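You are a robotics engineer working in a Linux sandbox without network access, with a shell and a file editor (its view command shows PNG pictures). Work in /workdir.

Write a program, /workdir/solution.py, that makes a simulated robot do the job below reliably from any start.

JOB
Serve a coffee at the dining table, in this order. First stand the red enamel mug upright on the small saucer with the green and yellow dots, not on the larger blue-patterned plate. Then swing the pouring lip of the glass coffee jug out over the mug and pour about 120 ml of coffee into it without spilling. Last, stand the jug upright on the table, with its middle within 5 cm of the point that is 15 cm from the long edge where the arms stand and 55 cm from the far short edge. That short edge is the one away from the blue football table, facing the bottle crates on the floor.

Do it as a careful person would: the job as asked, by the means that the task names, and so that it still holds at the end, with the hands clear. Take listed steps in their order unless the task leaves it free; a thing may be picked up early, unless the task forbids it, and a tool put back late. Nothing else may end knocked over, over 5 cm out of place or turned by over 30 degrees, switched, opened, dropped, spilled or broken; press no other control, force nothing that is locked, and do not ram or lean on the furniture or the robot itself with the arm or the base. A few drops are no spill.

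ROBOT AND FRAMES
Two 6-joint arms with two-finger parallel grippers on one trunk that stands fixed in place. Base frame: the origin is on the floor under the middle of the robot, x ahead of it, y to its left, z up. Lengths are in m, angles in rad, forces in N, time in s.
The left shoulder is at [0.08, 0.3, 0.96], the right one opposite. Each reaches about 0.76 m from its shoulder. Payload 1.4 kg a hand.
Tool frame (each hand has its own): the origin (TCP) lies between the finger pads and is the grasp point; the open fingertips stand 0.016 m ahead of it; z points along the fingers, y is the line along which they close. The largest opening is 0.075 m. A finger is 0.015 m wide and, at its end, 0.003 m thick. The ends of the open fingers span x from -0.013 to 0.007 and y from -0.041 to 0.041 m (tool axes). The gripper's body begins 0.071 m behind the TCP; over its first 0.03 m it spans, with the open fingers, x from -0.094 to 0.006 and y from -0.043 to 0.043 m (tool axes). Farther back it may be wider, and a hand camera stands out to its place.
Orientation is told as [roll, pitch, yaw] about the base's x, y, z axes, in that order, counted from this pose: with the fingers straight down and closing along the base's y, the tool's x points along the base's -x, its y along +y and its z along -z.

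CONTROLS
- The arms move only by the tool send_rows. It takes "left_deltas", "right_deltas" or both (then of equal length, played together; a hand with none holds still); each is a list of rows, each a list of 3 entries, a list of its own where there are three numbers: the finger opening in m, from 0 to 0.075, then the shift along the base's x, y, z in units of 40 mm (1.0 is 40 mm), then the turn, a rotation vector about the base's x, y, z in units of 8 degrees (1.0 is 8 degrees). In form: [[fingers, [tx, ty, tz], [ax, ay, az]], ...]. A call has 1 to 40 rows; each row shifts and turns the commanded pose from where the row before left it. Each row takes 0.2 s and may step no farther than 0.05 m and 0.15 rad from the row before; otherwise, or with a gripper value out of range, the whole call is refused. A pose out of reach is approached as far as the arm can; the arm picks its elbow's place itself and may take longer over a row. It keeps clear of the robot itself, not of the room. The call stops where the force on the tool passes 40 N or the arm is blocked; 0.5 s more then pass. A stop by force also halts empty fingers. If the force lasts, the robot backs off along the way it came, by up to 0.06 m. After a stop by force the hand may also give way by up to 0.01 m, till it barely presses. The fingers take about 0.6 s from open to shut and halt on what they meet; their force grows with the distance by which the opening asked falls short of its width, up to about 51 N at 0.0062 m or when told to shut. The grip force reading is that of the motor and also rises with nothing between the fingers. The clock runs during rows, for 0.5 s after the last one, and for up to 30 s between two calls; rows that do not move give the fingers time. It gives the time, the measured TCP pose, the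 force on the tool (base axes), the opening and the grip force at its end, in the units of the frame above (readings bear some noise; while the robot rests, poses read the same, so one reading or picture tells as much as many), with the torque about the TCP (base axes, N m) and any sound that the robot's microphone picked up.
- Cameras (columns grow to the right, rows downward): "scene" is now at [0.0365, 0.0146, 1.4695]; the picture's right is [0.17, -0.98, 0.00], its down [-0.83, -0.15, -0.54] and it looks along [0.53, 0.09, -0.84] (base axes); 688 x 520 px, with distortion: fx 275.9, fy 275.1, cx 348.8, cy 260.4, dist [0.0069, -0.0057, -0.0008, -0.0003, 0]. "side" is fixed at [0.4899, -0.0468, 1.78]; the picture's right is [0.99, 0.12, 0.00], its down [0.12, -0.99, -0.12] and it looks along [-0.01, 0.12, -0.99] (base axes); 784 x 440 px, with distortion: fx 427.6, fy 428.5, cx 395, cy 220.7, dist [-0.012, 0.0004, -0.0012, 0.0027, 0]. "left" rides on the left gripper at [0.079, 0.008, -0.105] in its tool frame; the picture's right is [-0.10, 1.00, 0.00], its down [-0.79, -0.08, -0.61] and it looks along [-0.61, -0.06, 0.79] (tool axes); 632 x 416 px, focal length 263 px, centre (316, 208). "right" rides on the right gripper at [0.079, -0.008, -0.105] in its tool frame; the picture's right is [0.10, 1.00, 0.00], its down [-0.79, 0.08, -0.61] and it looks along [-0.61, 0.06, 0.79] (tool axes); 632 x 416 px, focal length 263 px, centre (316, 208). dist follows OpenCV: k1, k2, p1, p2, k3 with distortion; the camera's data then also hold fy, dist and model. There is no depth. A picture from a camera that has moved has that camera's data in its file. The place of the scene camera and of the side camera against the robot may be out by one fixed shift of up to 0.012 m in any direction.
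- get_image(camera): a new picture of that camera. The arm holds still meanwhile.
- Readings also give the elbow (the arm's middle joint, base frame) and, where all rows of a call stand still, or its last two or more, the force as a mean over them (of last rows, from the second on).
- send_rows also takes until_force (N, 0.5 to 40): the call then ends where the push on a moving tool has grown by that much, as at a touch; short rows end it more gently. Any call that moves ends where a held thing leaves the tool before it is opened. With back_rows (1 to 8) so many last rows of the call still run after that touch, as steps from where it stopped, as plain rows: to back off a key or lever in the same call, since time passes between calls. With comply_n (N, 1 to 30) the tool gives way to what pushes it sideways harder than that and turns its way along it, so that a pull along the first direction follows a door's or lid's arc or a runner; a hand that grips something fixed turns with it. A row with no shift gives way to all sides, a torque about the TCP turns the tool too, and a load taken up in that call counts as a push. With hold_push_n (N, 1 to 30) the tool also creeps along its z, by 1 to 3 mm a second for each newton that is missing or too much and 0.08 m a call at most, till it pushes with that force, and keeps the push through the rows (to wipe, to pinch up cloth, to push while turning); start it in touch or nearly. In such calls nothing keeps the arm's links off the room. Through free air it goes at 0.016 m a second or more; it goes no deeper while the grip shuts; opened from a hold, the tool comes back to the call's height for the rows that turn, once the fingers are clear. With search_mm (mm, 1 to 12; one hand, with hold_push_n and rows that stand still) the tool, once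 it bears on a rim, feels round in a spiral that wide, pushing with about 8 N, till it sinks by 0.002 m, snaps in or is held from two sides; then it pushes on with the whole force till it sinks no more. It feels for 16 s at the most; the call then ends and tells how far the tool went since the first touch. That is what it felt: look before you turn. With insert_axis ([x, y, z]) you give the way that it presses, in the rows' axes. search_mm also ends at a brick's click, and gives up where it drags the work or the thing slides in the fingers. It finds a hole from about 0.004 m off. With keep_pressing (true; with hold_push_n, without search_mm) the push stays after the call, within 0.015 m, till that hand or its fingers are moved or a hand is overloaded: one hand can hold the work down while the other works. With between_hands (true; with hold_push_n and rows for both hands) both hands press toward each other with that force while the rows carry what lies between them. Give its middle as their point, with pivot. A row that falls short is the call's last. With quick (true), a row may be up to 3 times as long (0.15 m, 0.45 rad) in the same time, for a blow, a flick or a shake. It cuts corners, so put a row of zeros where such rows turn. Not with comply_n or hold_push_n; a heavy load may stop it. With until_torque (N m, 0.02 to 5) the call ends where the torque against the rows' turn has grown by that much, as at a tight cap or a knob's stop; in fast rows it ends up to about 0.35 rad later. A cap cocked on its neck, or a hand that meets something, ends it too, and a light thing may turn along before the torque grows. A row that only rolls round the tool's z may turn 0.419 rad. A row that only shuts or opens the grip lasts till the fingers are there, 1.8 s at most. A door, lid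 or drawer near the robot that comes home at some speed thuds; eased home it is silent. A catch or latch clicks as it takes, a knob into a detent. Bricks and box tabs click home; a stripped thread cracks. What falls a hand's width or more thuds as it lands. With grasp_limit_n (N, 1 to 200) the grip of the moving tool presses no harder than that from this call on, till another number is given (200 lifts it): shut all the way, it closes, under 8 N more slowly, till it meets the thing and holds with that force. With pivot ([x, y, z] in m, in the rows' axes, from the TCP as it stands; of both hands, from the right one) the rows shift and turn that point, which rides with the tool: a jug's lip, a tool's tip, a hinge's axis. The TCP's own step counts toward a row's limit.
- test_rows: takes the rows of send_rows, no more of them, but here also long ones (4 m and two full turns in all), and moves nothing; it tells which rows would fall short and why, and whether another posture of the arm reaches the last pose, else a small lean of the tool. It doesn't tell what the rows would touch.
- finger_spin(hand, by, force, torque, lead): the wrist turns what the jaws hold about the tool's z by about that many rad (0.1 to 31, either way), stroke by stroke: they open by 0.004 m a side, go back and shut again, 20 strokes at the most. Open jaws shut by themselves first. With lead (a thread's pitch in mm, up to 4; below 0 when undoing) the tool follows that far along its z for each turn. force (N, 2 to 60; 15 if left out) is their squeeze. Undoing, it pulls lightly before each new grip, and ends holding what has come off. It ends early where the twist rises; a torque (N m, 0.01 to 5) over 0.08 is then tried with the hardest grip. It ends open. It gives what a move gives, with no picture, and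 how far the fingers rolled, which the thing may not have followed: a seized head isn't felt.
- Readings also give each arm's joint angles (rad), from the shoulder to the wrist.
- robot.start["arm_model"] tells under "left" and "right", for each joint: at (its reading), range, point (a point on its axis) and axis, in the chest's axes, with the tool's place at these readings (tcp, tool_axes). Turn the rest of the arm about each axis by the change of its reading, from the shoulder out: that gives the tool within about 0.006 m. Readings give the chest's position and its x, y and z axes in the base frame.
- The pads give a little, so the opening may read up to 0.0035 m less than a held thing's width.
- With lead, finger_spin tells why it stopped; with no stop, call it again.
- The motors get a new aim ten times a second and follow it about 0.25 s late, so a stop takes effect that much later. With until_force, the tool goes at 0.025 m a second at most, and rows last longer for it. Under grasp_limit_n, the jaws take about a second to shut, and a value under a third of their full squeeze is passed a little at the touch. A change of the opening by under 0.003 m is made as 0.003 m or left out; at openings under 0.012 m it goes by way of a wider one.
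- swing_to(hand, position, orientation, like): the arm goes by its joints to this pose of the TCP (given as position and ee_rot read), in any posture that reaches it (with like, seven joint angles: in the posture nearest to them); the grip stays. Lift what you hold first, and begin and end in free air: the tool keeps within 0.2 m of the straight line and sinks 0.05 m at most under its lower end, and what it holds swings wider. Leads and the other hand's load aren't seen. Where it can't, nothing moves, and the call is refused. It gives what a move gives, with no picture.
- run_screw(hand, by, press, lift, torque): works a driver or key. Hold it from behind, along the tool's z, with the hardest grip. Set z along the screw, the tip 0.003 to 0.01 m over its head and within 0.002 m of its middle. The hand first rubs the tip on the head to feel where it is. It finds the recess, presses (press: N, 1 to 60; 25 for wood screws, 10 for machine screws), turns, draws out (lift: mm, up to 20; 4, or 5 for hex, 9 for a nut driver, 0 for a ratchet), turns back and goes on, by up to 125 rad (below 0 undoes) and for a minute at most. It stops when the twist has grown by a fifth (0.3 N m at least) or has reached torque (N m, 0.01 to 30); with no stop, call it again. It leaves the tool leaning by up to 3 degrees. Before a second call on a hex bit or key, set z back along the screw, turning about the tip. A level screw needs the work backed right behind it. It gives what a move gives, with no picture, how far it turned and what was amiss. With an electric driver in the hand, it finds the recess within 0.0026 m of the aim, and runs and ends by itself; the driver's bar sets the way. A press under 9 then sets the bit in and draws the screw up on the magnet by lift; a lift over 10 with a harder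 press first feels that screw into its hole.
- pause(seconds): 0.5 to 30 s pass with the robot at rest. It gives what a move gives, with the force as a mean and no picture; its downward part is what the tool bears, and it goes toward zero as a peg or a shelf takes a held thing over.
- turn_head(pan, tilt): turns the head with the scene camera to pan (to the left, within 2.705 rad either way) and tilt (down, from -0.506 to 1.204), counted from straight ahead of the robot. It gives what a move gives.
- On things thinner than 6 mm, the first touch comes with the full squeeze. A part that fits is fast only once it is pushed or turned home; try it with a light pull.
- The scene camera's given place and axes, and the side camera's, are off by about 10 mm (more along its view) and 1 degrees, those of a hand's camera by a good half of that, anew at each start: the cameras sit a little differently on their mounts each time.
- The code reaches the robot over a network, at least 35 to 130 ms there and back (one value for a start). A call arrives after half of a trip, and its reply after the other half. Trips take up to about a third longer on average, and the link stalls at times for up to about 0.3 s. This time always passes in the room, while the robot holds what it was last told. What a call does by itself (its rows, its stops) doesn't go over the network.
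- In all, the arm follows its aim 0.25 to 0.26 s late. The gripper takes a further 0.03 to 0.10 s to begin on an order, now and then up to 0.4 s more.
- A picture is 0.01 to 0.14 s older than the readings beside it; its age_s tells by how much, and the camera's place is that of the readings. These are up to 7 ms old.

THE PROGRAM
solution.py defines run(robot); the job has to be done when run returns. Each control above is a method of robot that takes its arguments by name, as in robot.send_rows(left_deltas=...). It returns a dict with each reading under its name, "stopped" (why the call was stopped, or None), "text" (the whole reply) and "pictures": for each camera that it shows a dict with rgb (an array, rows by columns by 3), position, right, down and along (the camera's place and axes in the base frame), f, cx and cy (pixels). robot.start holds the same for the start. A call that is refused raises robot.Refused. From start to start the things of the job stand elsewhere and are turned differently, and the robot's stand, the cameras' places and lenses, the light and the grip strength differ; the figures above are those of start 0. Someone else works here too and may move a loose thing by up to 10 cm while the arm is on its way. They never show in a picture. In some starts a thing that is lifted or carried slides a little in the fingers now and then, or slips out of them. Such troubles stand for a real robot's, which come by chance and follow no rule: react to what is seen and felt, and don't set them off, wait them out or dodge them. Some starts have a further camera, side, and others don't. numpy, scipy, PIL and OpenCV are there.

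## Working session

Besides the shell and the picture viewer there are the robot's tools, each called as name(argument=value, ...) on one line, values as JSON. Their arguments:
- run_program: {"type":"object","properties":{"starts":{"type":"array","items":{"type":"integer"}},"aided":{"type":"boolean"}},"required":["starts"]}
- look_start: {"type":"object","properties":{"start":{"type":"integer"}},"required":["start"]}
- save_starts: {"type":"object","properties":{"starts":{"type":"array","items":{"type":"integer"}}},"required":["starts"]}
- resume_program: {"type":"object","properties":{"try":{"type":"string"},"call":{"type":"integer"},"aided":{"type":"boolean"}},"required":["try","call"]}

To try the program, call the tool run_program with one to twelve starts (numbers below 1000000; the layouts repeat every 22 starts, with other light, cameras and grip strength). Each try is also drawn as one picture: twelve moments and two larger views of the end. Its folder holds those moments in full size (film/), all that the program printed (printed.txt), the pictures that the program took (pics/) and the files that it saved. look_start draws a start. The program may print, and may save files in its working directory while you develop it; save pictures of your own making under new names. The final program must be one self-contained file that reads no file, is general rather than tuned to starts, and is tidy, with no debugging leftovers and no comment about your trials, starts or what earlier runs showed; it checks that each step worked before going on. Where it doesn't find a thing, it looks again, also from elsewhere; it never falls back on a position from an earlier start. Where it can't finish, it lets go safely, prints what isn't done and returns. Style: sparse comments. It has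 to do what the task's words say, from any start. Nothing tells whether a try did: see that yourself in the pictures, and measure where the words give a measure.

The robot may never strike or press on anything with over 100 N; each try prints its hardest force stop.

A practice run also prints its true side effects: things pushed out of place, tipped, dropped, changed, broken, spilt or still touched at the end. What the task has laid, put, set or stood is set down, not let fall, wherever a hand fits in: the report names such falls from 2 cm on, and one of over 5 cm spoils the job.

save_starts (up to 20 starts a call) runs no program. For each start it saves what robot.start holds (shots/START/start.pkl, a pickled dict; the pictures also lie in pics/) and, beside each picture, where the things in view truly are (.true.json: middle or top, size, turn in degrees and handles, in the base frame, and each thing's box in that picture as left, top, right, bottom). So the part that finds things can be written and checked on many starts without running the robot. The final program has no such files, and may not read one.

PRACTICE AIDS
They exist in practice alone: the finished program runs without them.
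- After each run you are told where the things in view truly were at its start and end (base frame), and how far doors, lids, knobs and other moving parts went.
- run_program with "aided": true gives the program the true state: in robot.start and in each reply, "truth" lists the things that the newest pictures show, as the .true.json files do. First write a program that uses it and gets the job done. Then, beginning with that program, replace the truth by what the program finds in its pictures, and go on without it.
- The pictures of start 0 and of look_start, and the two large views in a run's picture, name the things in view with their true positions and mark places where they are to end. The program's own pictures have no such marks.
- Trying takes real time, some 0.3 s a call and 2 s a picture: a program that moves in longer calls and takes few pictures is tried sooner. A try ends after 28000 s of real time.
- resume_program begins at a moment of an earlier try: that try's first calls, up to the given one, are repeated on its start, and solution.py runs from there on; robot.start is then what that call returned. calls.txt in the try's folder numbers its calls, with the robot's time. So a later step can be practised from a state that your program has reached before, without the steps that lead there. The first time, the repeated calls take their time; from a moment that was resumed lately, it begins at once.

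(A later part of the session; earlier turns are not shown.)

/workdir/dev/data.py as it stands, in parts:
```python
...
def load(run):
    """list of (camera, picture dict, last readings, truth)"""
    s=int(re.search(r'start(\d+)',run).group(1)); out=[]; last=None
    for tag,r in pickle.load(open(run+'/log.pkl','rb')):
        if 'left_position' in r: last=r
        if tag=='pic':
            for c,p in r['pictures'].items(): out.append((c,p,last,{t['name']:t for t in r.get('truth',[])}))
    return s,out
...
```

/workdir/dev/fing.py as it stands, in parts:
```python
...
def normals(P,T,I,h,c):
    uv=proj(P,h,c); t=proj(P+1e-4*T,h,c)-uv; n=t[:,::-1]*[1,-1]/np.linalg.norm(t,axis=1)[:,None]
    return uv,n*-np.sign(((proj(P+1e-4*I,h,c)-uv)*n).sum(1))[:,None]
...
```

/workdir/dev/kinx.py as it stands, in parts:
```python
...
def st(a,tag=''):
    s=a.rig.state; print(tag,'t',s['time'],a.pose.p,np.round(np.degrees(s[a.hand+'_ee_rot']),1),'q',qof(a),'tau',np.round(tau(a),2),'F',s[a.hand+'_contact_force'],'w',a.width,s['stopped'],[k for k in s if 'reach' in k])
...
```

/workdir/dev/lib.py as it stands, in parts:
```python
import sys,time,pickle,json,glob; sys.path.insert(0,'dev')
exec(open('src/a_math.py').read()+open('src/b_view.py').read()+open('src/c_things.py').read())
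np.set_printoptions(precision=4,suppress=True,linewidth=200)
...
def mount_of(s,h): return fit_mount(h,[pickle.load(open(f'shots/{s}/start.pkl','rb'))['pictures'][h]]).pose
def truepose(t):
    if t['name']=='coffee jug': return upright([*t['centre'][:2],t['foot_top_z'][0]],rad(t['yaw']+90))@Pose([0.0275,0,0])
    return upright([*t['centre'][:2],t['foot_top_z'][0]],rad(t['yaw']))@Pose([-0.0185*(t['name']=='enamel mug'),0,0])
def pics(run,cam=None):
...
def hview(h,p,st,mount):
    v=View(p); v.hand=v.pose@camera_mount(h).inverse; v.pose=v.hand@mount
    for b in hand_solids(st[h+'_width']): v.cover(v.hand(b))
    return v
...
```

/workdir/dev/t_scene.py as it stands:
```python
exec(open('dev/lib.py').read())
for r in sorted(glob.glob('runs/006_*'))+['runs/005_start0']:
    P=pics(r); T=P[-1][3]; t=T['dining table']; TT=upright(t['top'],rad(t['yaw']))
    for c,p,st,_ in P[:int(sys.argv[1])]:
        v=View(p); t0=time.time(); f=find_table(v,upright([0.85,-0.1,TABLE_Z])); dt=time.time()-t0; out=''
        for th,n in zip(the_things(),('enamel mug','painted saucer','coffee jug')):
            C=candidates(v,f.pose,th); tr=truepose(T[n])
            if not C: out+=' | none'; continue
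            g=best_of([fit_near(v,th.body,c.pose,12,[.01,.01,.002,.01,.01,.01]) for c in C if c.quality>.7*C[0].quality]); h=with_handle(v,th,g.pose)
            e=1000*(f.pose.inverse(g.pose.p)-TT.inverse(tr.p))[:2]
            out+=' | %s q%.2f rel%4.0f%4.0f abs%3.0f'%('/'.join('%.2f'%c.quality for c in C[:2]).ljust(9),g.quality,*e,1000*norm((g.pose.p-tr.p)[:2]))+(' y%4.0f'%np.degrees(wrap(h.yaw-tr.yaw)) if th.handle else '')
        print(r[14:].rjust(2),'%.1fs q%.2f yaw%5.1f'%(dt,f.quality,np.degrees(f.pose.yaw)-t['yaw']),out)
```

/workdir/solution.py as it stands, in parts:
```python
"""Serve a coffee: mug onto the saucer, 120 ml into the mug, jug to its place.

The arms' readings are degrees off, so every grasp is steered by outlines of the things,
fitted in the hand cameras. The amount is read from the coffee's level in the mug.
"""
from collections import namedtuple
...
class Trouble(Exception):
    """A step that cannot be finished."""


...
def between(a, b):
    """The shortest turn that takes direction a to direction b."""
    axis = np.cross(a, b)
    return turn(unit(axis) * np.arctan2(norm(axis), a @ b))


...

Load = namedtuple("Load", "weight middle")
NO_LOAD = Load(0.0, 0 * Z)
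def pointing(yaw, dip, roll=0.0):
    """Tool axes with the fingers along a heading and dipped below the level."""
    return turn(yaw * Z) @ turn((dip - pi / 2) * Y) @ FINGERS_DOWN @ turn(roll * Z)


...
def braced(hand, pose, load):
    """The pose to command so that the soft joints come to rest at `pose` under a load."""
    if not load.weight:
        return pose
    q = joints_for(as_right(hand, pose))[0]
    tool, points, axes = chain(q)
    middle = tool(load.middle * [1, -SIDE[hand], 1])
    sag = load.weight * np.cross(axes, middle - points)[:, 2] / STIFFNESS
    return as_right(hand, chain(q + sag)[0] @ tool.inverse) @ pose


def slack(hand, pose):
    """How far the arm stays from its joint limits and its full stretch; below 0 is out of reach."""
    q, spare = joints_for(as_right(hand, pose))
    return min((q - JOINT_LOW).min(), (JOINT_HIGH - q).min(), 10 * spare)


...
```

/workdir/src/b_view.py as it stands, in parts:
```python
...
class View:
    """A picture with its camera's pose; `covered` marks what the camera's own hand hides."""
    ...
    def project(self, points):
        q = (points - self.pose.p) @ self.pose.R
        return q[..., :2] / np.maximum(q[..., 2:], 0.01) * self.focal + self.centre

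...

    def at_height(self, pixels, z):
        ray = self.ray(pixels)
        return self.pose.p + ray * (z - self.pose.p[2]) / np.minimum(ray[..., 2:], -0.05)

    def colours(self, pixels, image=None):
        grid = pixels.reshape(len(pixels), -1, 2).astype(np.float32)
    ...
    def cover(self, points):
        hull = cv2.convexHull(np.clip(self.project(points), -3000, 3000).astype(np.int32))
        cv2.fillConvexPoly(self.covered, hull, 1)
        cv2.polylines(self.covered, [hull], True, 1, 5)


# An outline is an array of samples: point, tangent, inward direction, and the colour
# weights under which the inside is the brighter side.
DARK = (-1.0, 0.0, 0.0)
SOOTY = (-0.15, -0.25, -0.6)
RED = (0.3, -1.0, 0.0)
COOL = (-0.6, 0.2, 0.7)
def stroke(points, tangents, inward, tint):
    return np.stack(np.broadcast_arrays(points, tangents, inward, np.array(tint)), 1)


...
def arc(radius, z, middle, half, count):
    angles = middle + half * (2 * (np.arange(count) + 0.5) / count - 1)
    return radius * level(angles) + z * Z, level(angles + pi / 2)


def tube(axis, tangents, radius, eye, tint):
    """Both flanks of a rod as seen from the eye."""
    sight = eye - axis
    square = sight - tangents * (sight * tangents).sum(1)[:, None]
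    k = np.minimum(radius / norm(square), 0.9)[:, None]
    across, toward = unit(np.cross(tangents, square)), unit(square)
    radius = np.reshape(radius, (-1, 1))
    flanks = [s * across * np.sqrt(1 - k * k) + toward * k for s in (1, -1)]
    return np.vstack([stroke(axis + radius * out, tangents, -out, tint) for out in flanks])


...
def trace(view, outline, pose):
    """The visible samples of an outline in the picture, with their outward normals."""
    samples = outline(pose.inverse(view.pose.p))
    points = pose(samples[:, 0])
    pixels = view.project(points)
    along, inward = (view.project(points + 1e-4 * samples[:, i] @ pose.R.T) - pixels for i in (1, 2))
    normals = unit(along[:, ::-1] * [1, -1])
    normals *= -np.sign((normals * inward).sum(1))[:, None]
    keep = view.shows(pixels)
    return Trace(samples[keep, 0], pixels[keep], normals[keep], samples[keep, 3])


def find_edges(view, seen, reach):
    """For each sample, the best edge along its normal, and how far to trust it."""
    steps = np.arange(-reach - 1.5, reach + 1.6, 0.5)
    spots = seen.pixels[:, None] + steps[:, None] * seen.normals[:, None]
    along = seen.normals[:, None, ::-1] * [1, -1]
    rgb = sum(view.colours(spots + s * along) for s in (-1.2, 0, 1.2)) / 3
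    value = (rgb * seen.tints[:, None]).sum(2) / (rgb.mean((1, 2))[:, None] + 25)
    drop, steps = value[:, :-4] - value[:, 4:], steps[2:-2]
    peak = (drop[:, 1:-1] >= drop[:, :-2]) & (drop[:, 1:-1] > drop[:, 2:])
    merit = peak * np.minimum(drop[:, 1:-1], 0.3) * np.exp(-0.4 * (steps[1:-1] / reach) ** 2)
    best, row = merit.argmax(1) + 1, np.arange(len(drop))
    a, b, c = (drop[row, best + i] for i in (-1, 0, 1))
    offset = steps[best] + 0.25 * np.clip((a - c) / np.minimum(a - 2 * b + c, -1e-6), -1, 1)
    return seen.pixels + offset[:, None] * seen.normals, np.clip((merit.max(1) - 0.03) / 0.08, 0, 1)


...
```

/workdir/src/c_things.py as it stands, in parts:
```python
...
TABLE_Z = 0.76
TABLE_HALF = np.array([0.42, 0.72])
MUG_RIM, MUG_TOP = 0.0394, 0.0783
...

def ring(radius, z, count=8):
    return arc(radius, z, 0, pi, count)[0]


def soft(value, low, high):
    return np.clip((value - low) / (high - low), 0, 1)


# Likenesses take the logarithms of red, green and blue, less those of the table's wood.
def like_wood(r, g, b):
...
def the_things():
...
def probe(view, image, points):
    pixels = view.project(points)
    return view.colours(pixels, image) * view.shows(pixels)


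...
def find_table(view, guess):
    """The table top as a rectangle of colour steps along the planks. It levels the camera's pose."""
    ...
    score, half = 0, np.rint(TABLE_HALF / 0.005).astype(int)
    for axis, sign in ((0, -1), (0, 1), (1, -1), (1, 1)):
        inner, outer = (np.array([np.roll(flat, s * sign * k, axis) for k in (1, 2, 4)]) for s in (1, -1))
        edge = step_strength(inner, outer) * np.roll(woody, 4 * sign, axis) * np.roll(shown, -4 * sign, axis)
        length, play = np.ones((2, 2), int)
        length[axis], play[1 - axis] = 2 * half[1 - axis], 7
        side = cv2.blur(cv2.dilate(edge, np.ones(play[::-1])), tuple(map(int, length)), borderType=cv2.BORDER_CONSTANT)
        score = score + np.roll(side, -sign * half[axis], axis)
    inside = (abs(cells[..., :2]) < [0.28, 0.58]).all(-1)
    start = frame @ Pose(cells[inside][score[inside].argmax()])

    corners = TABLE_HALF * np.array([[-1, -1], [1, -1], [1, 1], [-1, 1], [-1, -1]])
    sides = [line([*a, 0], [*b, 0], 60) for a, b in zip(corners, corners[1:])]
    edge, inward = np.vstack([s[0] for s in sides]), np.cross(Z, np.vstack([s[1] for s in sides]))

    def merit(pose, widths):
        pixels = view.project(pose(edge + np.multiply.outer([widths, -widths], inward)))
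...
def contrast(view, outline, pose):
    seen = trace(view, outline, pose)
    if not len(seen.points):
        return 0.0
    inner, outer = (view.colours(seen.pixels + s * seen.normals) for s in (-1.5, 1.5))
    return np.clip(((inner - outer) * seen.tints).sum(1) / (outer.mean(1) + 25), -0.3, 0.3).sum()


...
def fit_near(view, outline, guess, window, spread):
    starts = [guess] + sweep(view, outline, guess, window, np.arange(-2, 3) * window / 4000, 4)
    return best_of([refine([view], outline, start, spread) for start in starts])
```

```bash
cd /workdir && mkdir -p old && cp -r src old/src1 && cat > src/a_math.py <<'E'
"""Serve a coffee: mug onto the saucer, 120 ml into the mug, jug to its place.

The arms' readings are degrees off, so every grasp is steered by outlines of the things,
fitted in the hand cameras. The amount is read from the coffee's level in the mug.
"""
from collections import namedtuple

import cv2
import numpy as np
from numpy import cos, pi, radians as rad, sin
from scipy.ndimage import distance_transform_edt, map_coordinates
from scipy.optimize import minimize
from scipy.spatial.transform import Rotation

X, Y, Z = np.eye(3)
SIDE = {"left": 1, "right": -1}
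OPEN = 0.075


class Trouble(Exception):
    """A step that cannot be finished."""


# ---------------------------------------------------------------- geometry

def dot(a, b):
    return np.einsum("...i,...i->...", a, b)


def norm(v):
    return np.sqrt(dot(v, v))


def unit(v):
    return np.asarray(v, float) / np.maximum(norm(v), 1e-12)[..., None]


def along(axis, amount):
    return np.asarray(amount, float)[..., None] * axis


def turn(axis, angle=1.0):
    vector = along(np.asarray(axis), angle)
    return Rotation.from_rotvec(vector.reshape(-1, 3)).as_matrix().reshape(vector.shape + (3,))


def turn_vector(matrix):
    return Rotation.from_matrix(np.array(matrix)).as_rotvec()


def wrap(angle):
    return (angle + pi) % (2 * pi) - pi


def heading(v):
    return np.arctan2(v[..., 1], v[..., 0])


def level(angle):
    return along(X, cos(angle)) + along(Y, sin(angle))


def between(a, b):
    """The shortest turn that takes direction a to direction b."""
    axis = np.cross(a, b)
    return turn(unit(axis), np.arctan2(norm(axis), a @ b))


def soft(value, low, high):
    return np.clip((value - low) / (high - low), 0, 1)


def combinations(*choices):
    return [grid.ravel() for grid in np.meshgrid(*choices, indexing="ij")]


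class Pose:
    """A place with axes, or an array of them."""

    def __init__(self, p=(0, 0, 0), R=np.eye(3)):
        shape = np.broadcast_shapes(np.shape(p)[:-1], R.shape[:-2])
        self.p, self.R = np.zeros(shape + (3,)) + p, np.broadcast_to(R, shape + (3, 3))

    def __call__(self, points):
        return np.einsum("...ij,...j->...i", self.R, points) + self.p

    def __matmul__(self, other):
        return Pose(self(other.p), self.R @ other.R)

    def __add__(self, shift):
        return Pose(self.p + shift, self.R)

    def __getitem__(self, index):
        return Pose(self.p[index], self.R[index])

    @property
    def inverse(self):
        return Pose(R=self.R.swapaxes(-1, -2)) @ Pose(-self.p)

    @property
    def up(self):
        return self.R[..., 2]

    @property
    def yaw(self):
        return heading(self.R[..., 0])

    @property
    def tilt(self):
        return np.arccos(np.clip(self.up[..., 2], -1, 1))

    def turned(self, matrix, about):
        return Pose(about, matrix) @ Pose(self.p - about, self.R)

    def back(self, distance):
        return self + along(self.up, -distance)

    def place(self, balls):
        """Balls (x, y, z, radius) that ride with the pose."""
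        centres = balls[:, :3] @ self.R.swapaxes(-1, -2) + self.p[..., None, :]
        return np.concatenate([centres, np.broadcast_to(balls[:, 3:], centres.shape[:-1] + (1,))], -1)


def upright(p, yaw=0.0):
    return Pose(p, turn(Z, yaw))


def gap(these, those):
    """The least distance between two sets of balls."""
    apart = norm(these[..., :, None, :3] - those[..., None, :, :3])
    return (apart - these[..., :, None, 3] - those[..., None, :, 3]).min((-1, -2))


# ---------------------------------------------------------------- the arms' reach, bulk and sag

FINGERS_DOWN = np.diag([-1.0, 1.0, -1.0])
JOINT_LOW = np.array([-2.58, -1.53, 0.04, -1.53, 0.04, -2.05])
JOINT_HIGH = np.array([3.01, 2.05, 3.05, 1.53, 3.10, 2.05])
STIFFNESS = np.array([80, 80, 80, 13, 13, 13])
SHOULDER = np.array([0.06, -0.3, 0.96])
UPPER_ARM, FOREARM, WRIST = 0.264, 0.2522, 0.074
HAND = np.array([0.044, 0, 0.1663])
HAND_BALLS = np.array([[0, 0, 0, 0.02], [-0.02, 0, -0.04, 0.035], [-0.044, 0, -0.085, 0.06],
                       [-0.044, 0, -0.13, 0.045], [0.04, 0, -0.11, 0.03], [0.079, 0, -0.105, 0.03]])

Load = namedtuple("Load", "weight middle")
NO_LOAD = Load(0.0, 0 * Z)


def pointing(yaw, dip, roll=0.0):
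    """Tool axes with the fingers along a heading and dipped below the level."""
    return turn(Z, yaw) @ turn(Y, dip - pi / 2) @ FINGERS_DOWN @ turn(Z, roll)


def bearing(hand, p):
    return heading(p - SHOULDER * [1, -SIDE[hand], 1])


def as_right(hand, pose):
    """Mirrors a pose of the left arm into one of the right arm, and back."""
    mirror = np.array([1.0, -SIDE[hand], 1.0])
    return Pose(pose.p * mirror, pose.R * np.outer(mirror, mirror))


def joints_for(hand, pose):
    """The joint angles at a tool pose, and how much farther the arm could stretch."""
    pose = as_right(hand, pose)
    wrist = pose(-HAND) - SHOULDER
    swing = heading(wrist)
    out, across = level(swing), level(swing + pi / 2)
    pitch = np.arctan2(dot(pose.up, out), pose.up[..., 2]) % (2 * pi)
    bend = -np.arcsin(np.clip(dot(pose.up, across), -1, 1))
    hinge = along(out, cos(pitch)) - along(Z, sin(pitch))
    roll = np.arctan2(-dot(pose.R[..., 1], hinge), dot(pose.R[..., 0], hinge))
    r, h = dot(wrist, out) - 0.02 - WRIST * sin(pitch), wrist[..., 2] - WRIST * cos(pitch)
    span = np.hypot(r, h)
    elbow = np.arccos(np.clip((span ** 2 - UPPER_ARM ** 2 - FOREARM ** 2) / (2 * UPPER_ARM * FOREARM), -1, 1))
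    lift = np.arctan2(r, h) - np.arctan2(FOREARM * sin(elbow), UPPER_ARM + FOREARM * cos(elbow))
    angles = [swing, lift, elbow + 0.24, pitch - lift - elbow - 0.24, bend + pi / 2, roll]
    return np.stack(angles, -1), UPPER_ARM + FOREARM - span


def chain(hand, angles):
    """The tool's pose at these joint angles, with a point and the axis of each joint."""
    swing, lift, elbow, wrist, bend, roll = np.moveaxis(angles, -1, 0)
    out, across = level(swing), level(swing + pi / 2)
    points = [SHOULDER + 0 * out, SHOULDER + 0.02 * out]
    for length, pitch in ((UPPER_ARM, lift), (FOREARM, lift + elbow - 0.24), (WRIST, lift + elbow + wrist)):
        points.append(points[-1] + length * (along(out, sin(pitch)) + along(Z, cos(pitch))))
    flange = turn(Z, swing) @ turn(Y, pitch)
    tool = Pose(points[-1], flange @ turn(X, bend - pi / 2) @ turn(Z, roll)) @ Pose(HAND)
    axes, mirror = [Z + 0 * out, across, across, across, flange[..., 0], tool.up], [1, -SIDE[hand], 1]
    return as_right(hand, tool), np.stack(points + points[-1:], -2) * mirror, np.stack(axes, -2) * mirror


def arm_balls(hand, pose):
    """The hand, its fingers first, and the arm up to the elbow."""
    points = chain(hand, joints_for(hand, pose)[0])[1]
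    shares = np.array([[0, 0, 1], [0, 1, 0], [0.33, 0.67, 0], [0.67, 0.33, 0], [1, 0, 0]])
    centres = shares @ points[..., 2:5, :]
    radii = np.broadcast_to([[0.05], [0.05], [0.045], [0.055], [0.07]], centres.shape[:-1] + (1,))
    return np.concatenate([pose.place(HAND_BALLS), np.concatenate([centres, radii], -1)], -2)


def braced(hand, pose, load):
    """The pose to command so that the soft joints come to rest at `pose` under a load."""
    if not load.weight:
        return pose
    angles = joints_for(hand, pose)[0]
    tool, points, axes = chain(hand, angles)
    levers = np.cross(axes, tool(load.middle)[..., None, :] - points)[..., 2]
    return chain(hand, angles - SIDE[hand] * load.weight * levers / STIFFNESS)[0] @ tool.inverse @ pose


def slack(hand, pose):
    """How far the arm stays from its joint limits and its full stretch; below 0 is out of reach."""
    angles, spare = joints_for(hand, pose)
    return np.minimum(np.minimum(angles - JOINT_LOW, JOINT_HIGH - angles).min(-1), 10 * spare)
E
python3 - <<'E'
import numpy as np,time
O={};N={}
exec(open('old/src1/a_math.py').read(),O); exec(open('src/a_math.py').read(),N)
rng=np.random.default_rng(0)
for h in ('left','right'):
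  for i in range(3):
    p=np.array([.5,0.2*N['SIDE'][h],.9])+rng.normal(0,.05,3); a=rng.normal(0,.4,3)+[0,.7,0]
    po=O['Pose'](p,O['pointing'](*a)); pn=N['Pose'](p,N['pointing'](*a)); m=rng.normal(0,.05,3)
    bo=O['braced'](h,po,O['Load'](8,m)); bn=N['braced'](h,pn,N['Load'](8,m))
    print(abs(bo.p-bn.p).max().round(6),abs(bo.R-bn.R).max().round(6),O['slack'](h,po)-N['slack'](h,pn))
P=N['Pose'](p+rng.normal(0,.05,(200,50,3)),N['pointing'](rng.normal(0,.3,(200,50)),.7))
t=time.time(); b=N['arm_balls']('right',P); print(b.shape,time.time()-t); t=time.time(); N['braced']('right',P,N['Load'](8,m)); print(time.time()-t); t=time.time(); N['gap'](b,b[0,0]); print(time.time()-t)
t=time.time(); [N['braced']('right',pn,N['Load'](8,m)) for _ in range(100)]; print((time.time()-t)/100)
E
```

```text
0.0 0.0 0.0
0.0 0.0 0.0
0.0 0.0 0.0
0.0 0.0 0.0
0.0 0.0 0.0
0.0 0.0 0.0
(200, 50, 11, 4) 0.02081775665283203
0.03010272979736328
0.06485199928283691
0.00038155555725097654
```

```bash
cd /workdir && python3 - <<'E'
s=open('src/b_view.py').read()
s=s.replace('''        cv2.polylines(self.covered, [hull], True, 1, 5)
''','''        cv2.polylines(self.covered, [hull], True, 1, 5)

    def cover_balls(self, balls):
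        for centre, radius in zip(balls[:, :3], balls[:, 3]):
            if dot(centre - self.pose.p, self.pose.up) > radius:
                facing = between(Z, centre - self.pose.p)
                self.cover(centre + ring(radius, 0, 12) @ facing.T)
''')
s=s.replace('''def tube(axis''','''def ring(radius, z, count=8):
    return arc(radius, z, 0, pi, count)[0]


def tube(axis''')
s=s.replace("    along, inward = (view.project","    onward, inward = (view.project").replace("unit(along[:, ::-1]","unit(onward[:, ::-1]")
s=s.replace("    along = seen.normals[:, None, ::-1] * [1, -1]","    aside = seen.normals[:, None, ::-1] * [1, -1]").replace("spots + s * along","spots + s * aside")
s=s.replace('''    def at_height(self, pixels, z):
        ray = self.ray(pixels)
        return self.pose.p + ray * (z - self.pose.p[2]) / np.minimum(ray[..., 2:], -0.05)

''','')
open('src/b_view.py','w').write(s)
s=open('src/c_things.py').read()
s=s.replace('''def ring(radius, z, count=8):
    return arc(radius, z, 0, pi, count)[0]


def soft(value, low, high):
    return np.clip((value - low) / (high - low), 0, 1)


''','')
s=s.replace('''    inside = (abs(cells''','''    dark = soft(g, -0.2, -0.9) * soft(r - b, -0.4, -0.2)
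    legs = sum(probe(view, dark, frame(cells - depth * Z)) for depth in (0.4, 0.52, 0.64)) / 3
    legs -= np.maximum(np.roll(legs, 30, 1), np.roll(legs, -30, 1))
    for sign in (-1, 1):
        score += 0.5 * np.roll(legs.clip(0), np.rint(TABLE_LEG * [1, sign] / 0.005).astype(int), (0, 1))
    inside = (abs(cells''')
s=s.replace("TABLE_HALF = np.array([0.42, 0.72])","TABLE_HALF, TABLE_LEG = np.array([0.42, 0.72]), np.array([0.335, 0.63])")
open('src/c_things.py','w').write(s)
s=open('dev/lib.py').read()
s+='''
def spose(st,h): return Pose(st[h+'_position'],Rotation.from_euler("xyz",st[h+"_ee_rot"]).as_matrix()@FINGERS_DOWN)
def sview(p,st):
    v=View(p)
    for h in SIDE: v.cover_balls(arm_balls(h,spose(st,h))+[0,0,0,0.02])
    return v
'''
open('dev/lib.py','w').write(s)
s=open('dev/t_scene.py').read().replace("v=View(p)","v=sview(p,st)")
open('dev/t_scene.py','w').write(s)
E
python3 dev/t_scene.py 2
```

```text
10 0.3s q0.44 yaw -0.7  | 1.00/0.55 q0.71 rel  -1  -8 abs 14 y  -1 | 0.83/0.61 q0.49 rel  -8 -10 abs 13 | 0.66/0.34 q0.76 rel  -5 -10 abs 13 y   1
10 0.2s q0.18 yaw -0.6  | 0.42      q0.71 rel  -1 -70 abs 23 y  -1 | 0.86/0.50 q0.36 rel  -9 -73 abs 14 | 0.67/0.45 q0.74 rel   1 -75 abs 19 y   0
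11 0.2s q0.36 yaw  0.2  | 1.00/0.45 q0.76 rel   3  -4 abs 12 y  -0 | 1.01/0.61 q0.55 rel  -1   0 abs 10 | 0.62/0.59 q0.81 rel   2  -3 abs 13 y   1
11 0.2s q0.26 yaw -0.0  | 0.43/0.35 q0.32 rel -84-993 abs979 y 115 | 0.92/0.62 q0.53 rel  -5 -16 abs  8 | 0.66/0.42 q0.79 rel  -1 -17 abs  5 y   1
13 0.2s q0.43 yaw  0.4  | 1.00/0.42 q0.72 rel  12   5 abs  6 y  -1 | 1.04/0.61 q0.63 rel   8   1 abs  9 | 0.72      q0.79 rel   8   1 abs  6 y   0
13 0.2s q0.27 yaw -0.3  | 0.55/0.51 q0.75 rel  10 -17 abs 13 y 179 | 0.97/0.63 q0.67 rel   9 -18 abs 15 | 0.77/0.52 q0.76 rel  19 -18 abs  7 y   0
17 0.2s q0.42 yaw  0.8  | 1.00/0.53 q0.77 rel  -1   2 abs 25 y  -3 | 1.08/0.63 q0.73 rel  -9   4 abs 21 | 0.71/0.37 q0.71 rel  -3   4 abs 29 y   2
17 0.2s q0.26 yaw  1.5  | 1.00/0.70 q0.72 rel  15 -10 abs 18 y  -3 | 1.03/0.64 q0.76 rel  13  -1 abs 14 | 0.69/0.44 q0.70 rel  15   4 abs 19 y  -1
19 0.3s q0.38 yaw  0.1  | 1.00/0.57 q0.75 rel  -0   2 abs  9 y   1 | 0.91/0.61 q0.72 rel  -5   8 abs 14 | 0.61/0.41 q0.83 rel   1   5 abs 13 y   0
19 0.2s q0.09 yaw -0.3  | none | 0.71/0.61 q0.17 rel  48-715 abs440 | none
 2 0.3s q0.44 yaw -1.0  | 1.00/0.57 q0.70 rel  -2  -4 abs 17 y   3 | 0.97/0.61 q0.51 rel  -5  -7 abs  8 | 0.60/0.46 q0.83 rel  -2  -6 abs  6 y  -1
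 2 0.2s q0.25 yaw -0.6  | 0.97/0.42 q0.83 rel  -0 -75 abs 17 y   0 | 0.96/0.60 q0.58 rel  -4 -73 abs 10 | 0.65/0.40 q0.83 rel   0 -73 abs 13 y  -1
20 0.2s q0.43 yaw -0.4  | 1.00/0.59 q0.73 rel   8  -8 abs 31 y   1 | 1.00/0.66 q0.58 rel  -0  -5 abs 22 | 0.62/0.46 q0.77 rel   6  -7 abs 26 y  -1
20 0.2s q0.23 yaw  0.1  | 1.00/0.52 q0.75 rel  14-114 abs 34 y   1 | 0.98/0.67 q0.57 rel   9-112 abs 31 | 0.65/0.42 q0.77 rel  12-112 abs 32 y   1
 3 0.3s q0.42 yaw -0.9  | 1.00/0.54 q0.74 rel  -3  -6 abs 15 y   1 | 1.14/0.62 q0.64 rel  -6 -10 abs  9 | 0.72/0.38 q0.75 rel  -3 -10 abs  9 y  -2
 3 0.2s q0.27 yaw -0.5  | 1.00/0.47 q0.82 rel  -3 -78 abs 17 y   1 | 1.12/0.62 q0.66 rel  -8 -79 abs 11 | 0.71/0.40 q0.74 rel  -4 -78 abs 12 y  -2
 4 0.3s q0.49 yaw  0.1  | 0.99/0.48 q0.76 rel   3  -2 abs 14 y   2 | 0.93/0.63 q0.48 rel   0  -1 abs 14 | 0.72/0.44 q0.79 rel   1  -2 abs 13 y   1
 4 0.3s q0.26 yaw  0.6  | none | 0.98/0.63 q0.58 rel  -5   0 abs  4 | 0.65/0.34 q0.82 rel  -4   4 abs 10 y   1
 5 0.2s q0.43 yaw  0.4  | 1.00/0.41 q0.72 rel   1  -4 abs 11 y   1 | 0.89/0.63 q0.55 rel  -5  -6 abs  9 | 0.69/0.41 q0.81 rel  -2  -7 abs 11 y  -1
 5 0.3s q0.15 yaw -0.3  | 0.99      q0.69 rel -50  32 abs 30 y   4 | 1.01/0.62 q0.34 rel -51  29 abs 26 | 0.64      q0.76 rel -47  26 abs 27 y  -1
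 6 0.2s q0.44 yaw -0.1  | 1.00/0.53 q0.70 rel  18   4 abs  8 y   2 | 0.98/0.62 q0.48 rel   8   1 abs  3 | 0.66/0.33 q0.77 rel  12   1 abs  2 y   1
 6 0.2s q0.23 yaw -0.3  | 0.88      q0.80 rel  13 -81 abs  8 y-142 | 0.98/0.62 q0.60 rel   9 -80 abs 11 | 0.68/0.43 q0.78 rel  17 -79 abs  5 y   1
 9 0.2s q0.43 yaw  0.1  | 1.00/0.41 q0.72 rel   4  -4 abs 29 y   0 | 0.97/0.62 q0.66 rel  -4  -3 abs 21 | 0.67/0.41 q0.79 rel  -1   0 abs 24 y  -1
 9 0.2s q0.26 yaw -0.1  | none | 0.93/0.62 q0.58 rel  -4  -5 abs 24 | 0.68      q0.80 rel   0  -2 abs 25 y   2
 0 0.3s q0.43 yaw  0.3  | 1.00/0.40 q0.69 rel   5   1 abs 15 y   0 | 0.98/0.61 q0.62 rel  -3   7 abs  8 | 0.69/0.62 q0.81 rel   0   2 abs 14 y  -1
 0 0.2s q0.29 yaw  0.5  | 0.88/0.44 q0.78 rel  15 -12 abs  7 y   1 | 1.03/0.61 q0.55 rel  11  -7 abs  9 | 0.67/0.44 q0.78 rel  10 -11 abs  7 y  -1
```

```bash
cd /workdir && cat > dev/t_fill.py <<'E'
exec(open('dev/lib.py').read())
mug,saucer,jug=the_things(); ims=[]
for r in sorted(glob.glob('runs/006_*'))+['runs/005_start0']:
    s=r.split('start')[1]; m=mount_of(s,'right'); P=pics(r,'right')
    c,p,st,T=P[-1]; v=hview('right',p,st,m); J=truepose(T['coffee jug'])
    f=fit_near(v,jug.outline,J,50,[.04]*3+[.1]*3); u=v.project(f.pose(0.05*Z)).astype(int)
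    im=np.pad(v.rgb.astype('u1'),((120,120),(120,120),(0,0)))[u[1]:u[1]+240,u[0]:u[0]+240][::-1,::-1,::-1]
    im=np.ascontiguousarray((255*(im/255.)**0.7).astype('u1')); cv2.putText(im,'%s q%.2f'%(s,f.quality),(4,16),0,.5,(0,255,255),1); ims.append(im)
    print(s,f.pose.inverse(v.pose.p))
while len(ims)%5: ims.append(ims[0]*0)
cv2.imwrite('v/a.png',cv2.resize(np.vstack([np.hstack(ims[i:i+5]) for i in range(0,len(ims),5)]),None,fx=1.3,fy=1.3,interpolation=cv2.INTER_CUBIC))
E
python3 dev/t_fill.py
```

```text
10 [0.2222 0.1191 0.1836]
11 [ 0.1962 -0.1608  0.1771]
13 [0.1273 0.2156 0.1733]
17 [ 0.2314 -0.0435  0.1719]
19 [0.0408 0.2525 0.1766]
2 [-0.2915 -0.0124  0.1714]
20 [-0.0889 -0.2669  0.182 ]
3 [-0.1376 -0.2413  0.1814]
4 [0.1903 0.1514 0.1799]
5 [0.1478 0.2065 0.1822]
6 [ 0.1816 -0.189   0.183 ]
9 [0.1213 0.2312 0.1725]
0 [-0.2704  0.0882  0.172 ]
```

View /workdir/v/a.png

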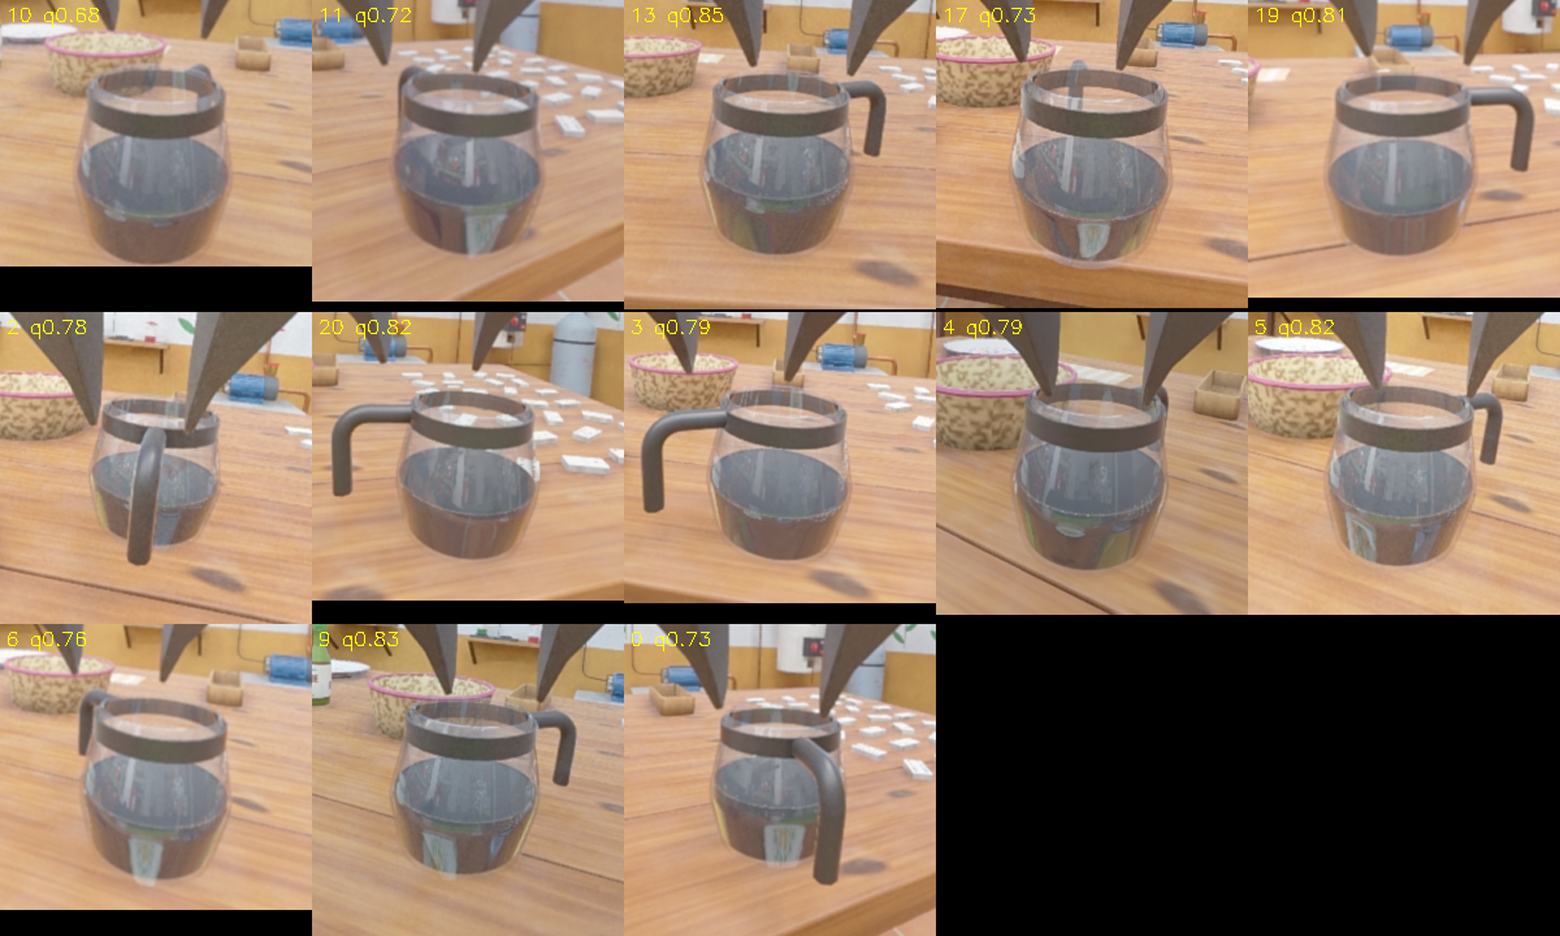

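```bash
cd /workdir && cat > dev/t_fill.py <<'E'
exec(open('dev/lib.py').read())
mug,saucer,jug=the_things(); ims=[]
def jug_level(view,pose):
    heights=np.arange(0.02,0.07,0.0005)
    def surface(z):
        radius=np.interp(z,[0.01,0.04,0.05,0.086],[0.0488,0.0559,0.0555,0.047])
        return lambda eye: stroke(*arc(radius,z,heading(eye)+pi,1.1,30),-Z,DARK)
    s=np.array([contrast(view,surface(z),pose) for z in heights]); w=(s-0.7*s.max()).clip(0)
    return heights@w/w.sum(),s.max()/30
for r in sorted(glob.glob('runs/006_*'))+['runs/005_start0']:
    s=r.split('start')[1]; m=mount_of(s,'right'); P=pics(r,'right'); out=''
    for c,p,st,T in P[-2:]:
        v=hview('right',p,st,m); J=truepose(T['coffee jug'])
        f=fit_near(v,jug.outline,J,50,[.04]*3+[.1]*3); out+=' q%.2f z%.4f c%.2f'%(f.quality,*jug_level(v,f.pose))
    c,p,st,T=pics(r,'scene')[0]; v=sview(p,st); t=find_table(v,upright([0.85,-0.1,TABLE_Z])); f=fit_near(v,jug.body,J,12,[.01,.01,.002,.01,.01,.01])
    print(s,out,' scene z%.4f c%.2f'%jug_level(v,f.pose))
E
python3 dev/t_fill.py
```

```text
10  q0.64 z0.0408 c0.30 q0.68 z0.0619 c0.14  scene z0.0444 c0.30
11  q0.68 z0.0437 c0.30 q0.72 z0.0654 c0.15  scene z0.0456 c0.29
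13  q0.79 z0.0474 c0.30 q0.85 z0.0664 c0.15  scene z0.0502 c0.30
17  q0.68 z0.0387 c0.30 q0.73 z0.0642 c0.15  scene z0.0387 c0.29
19  q0.73 z0.0383 c0.30 q0.81 z0.0376 c0.26  scene z0.0404 c0.29
2  q0.80 z0.0437 c0.27 q0.78 z0.0435 c0.23  scene z0.0439 c0.30
20  q0.77 z0.0432 c0.29 q0.82 z0.0602 c0.16  scene z0.0447 c0.28
3  q0.76 z0.0410 c0.28 q0.79 z0.0397 c0.26  scene z0.0440 c0.29
4  q0.74 z0.0481 c0.30 q0.79 z0.0617 c0.14  scene z0.0488 c0.30
5  q0.76 z0.0447 c0.30 q0.82 z0.0628 c0.15  scene z0.0466 c0.30
6  q0.76 z0.0452 c0.30 q0.76 z0.0644 c0.16  scene z0.0471 c0.30
9  q0.79 z0.0466 c0.30 q0.83 z0.0684 c0.15  scene z0.0479 c0.30
0  q0.76 z0.0508 c0.28 q0.73 z0.0693 c0.07  scene z0.0517 c0.29
```

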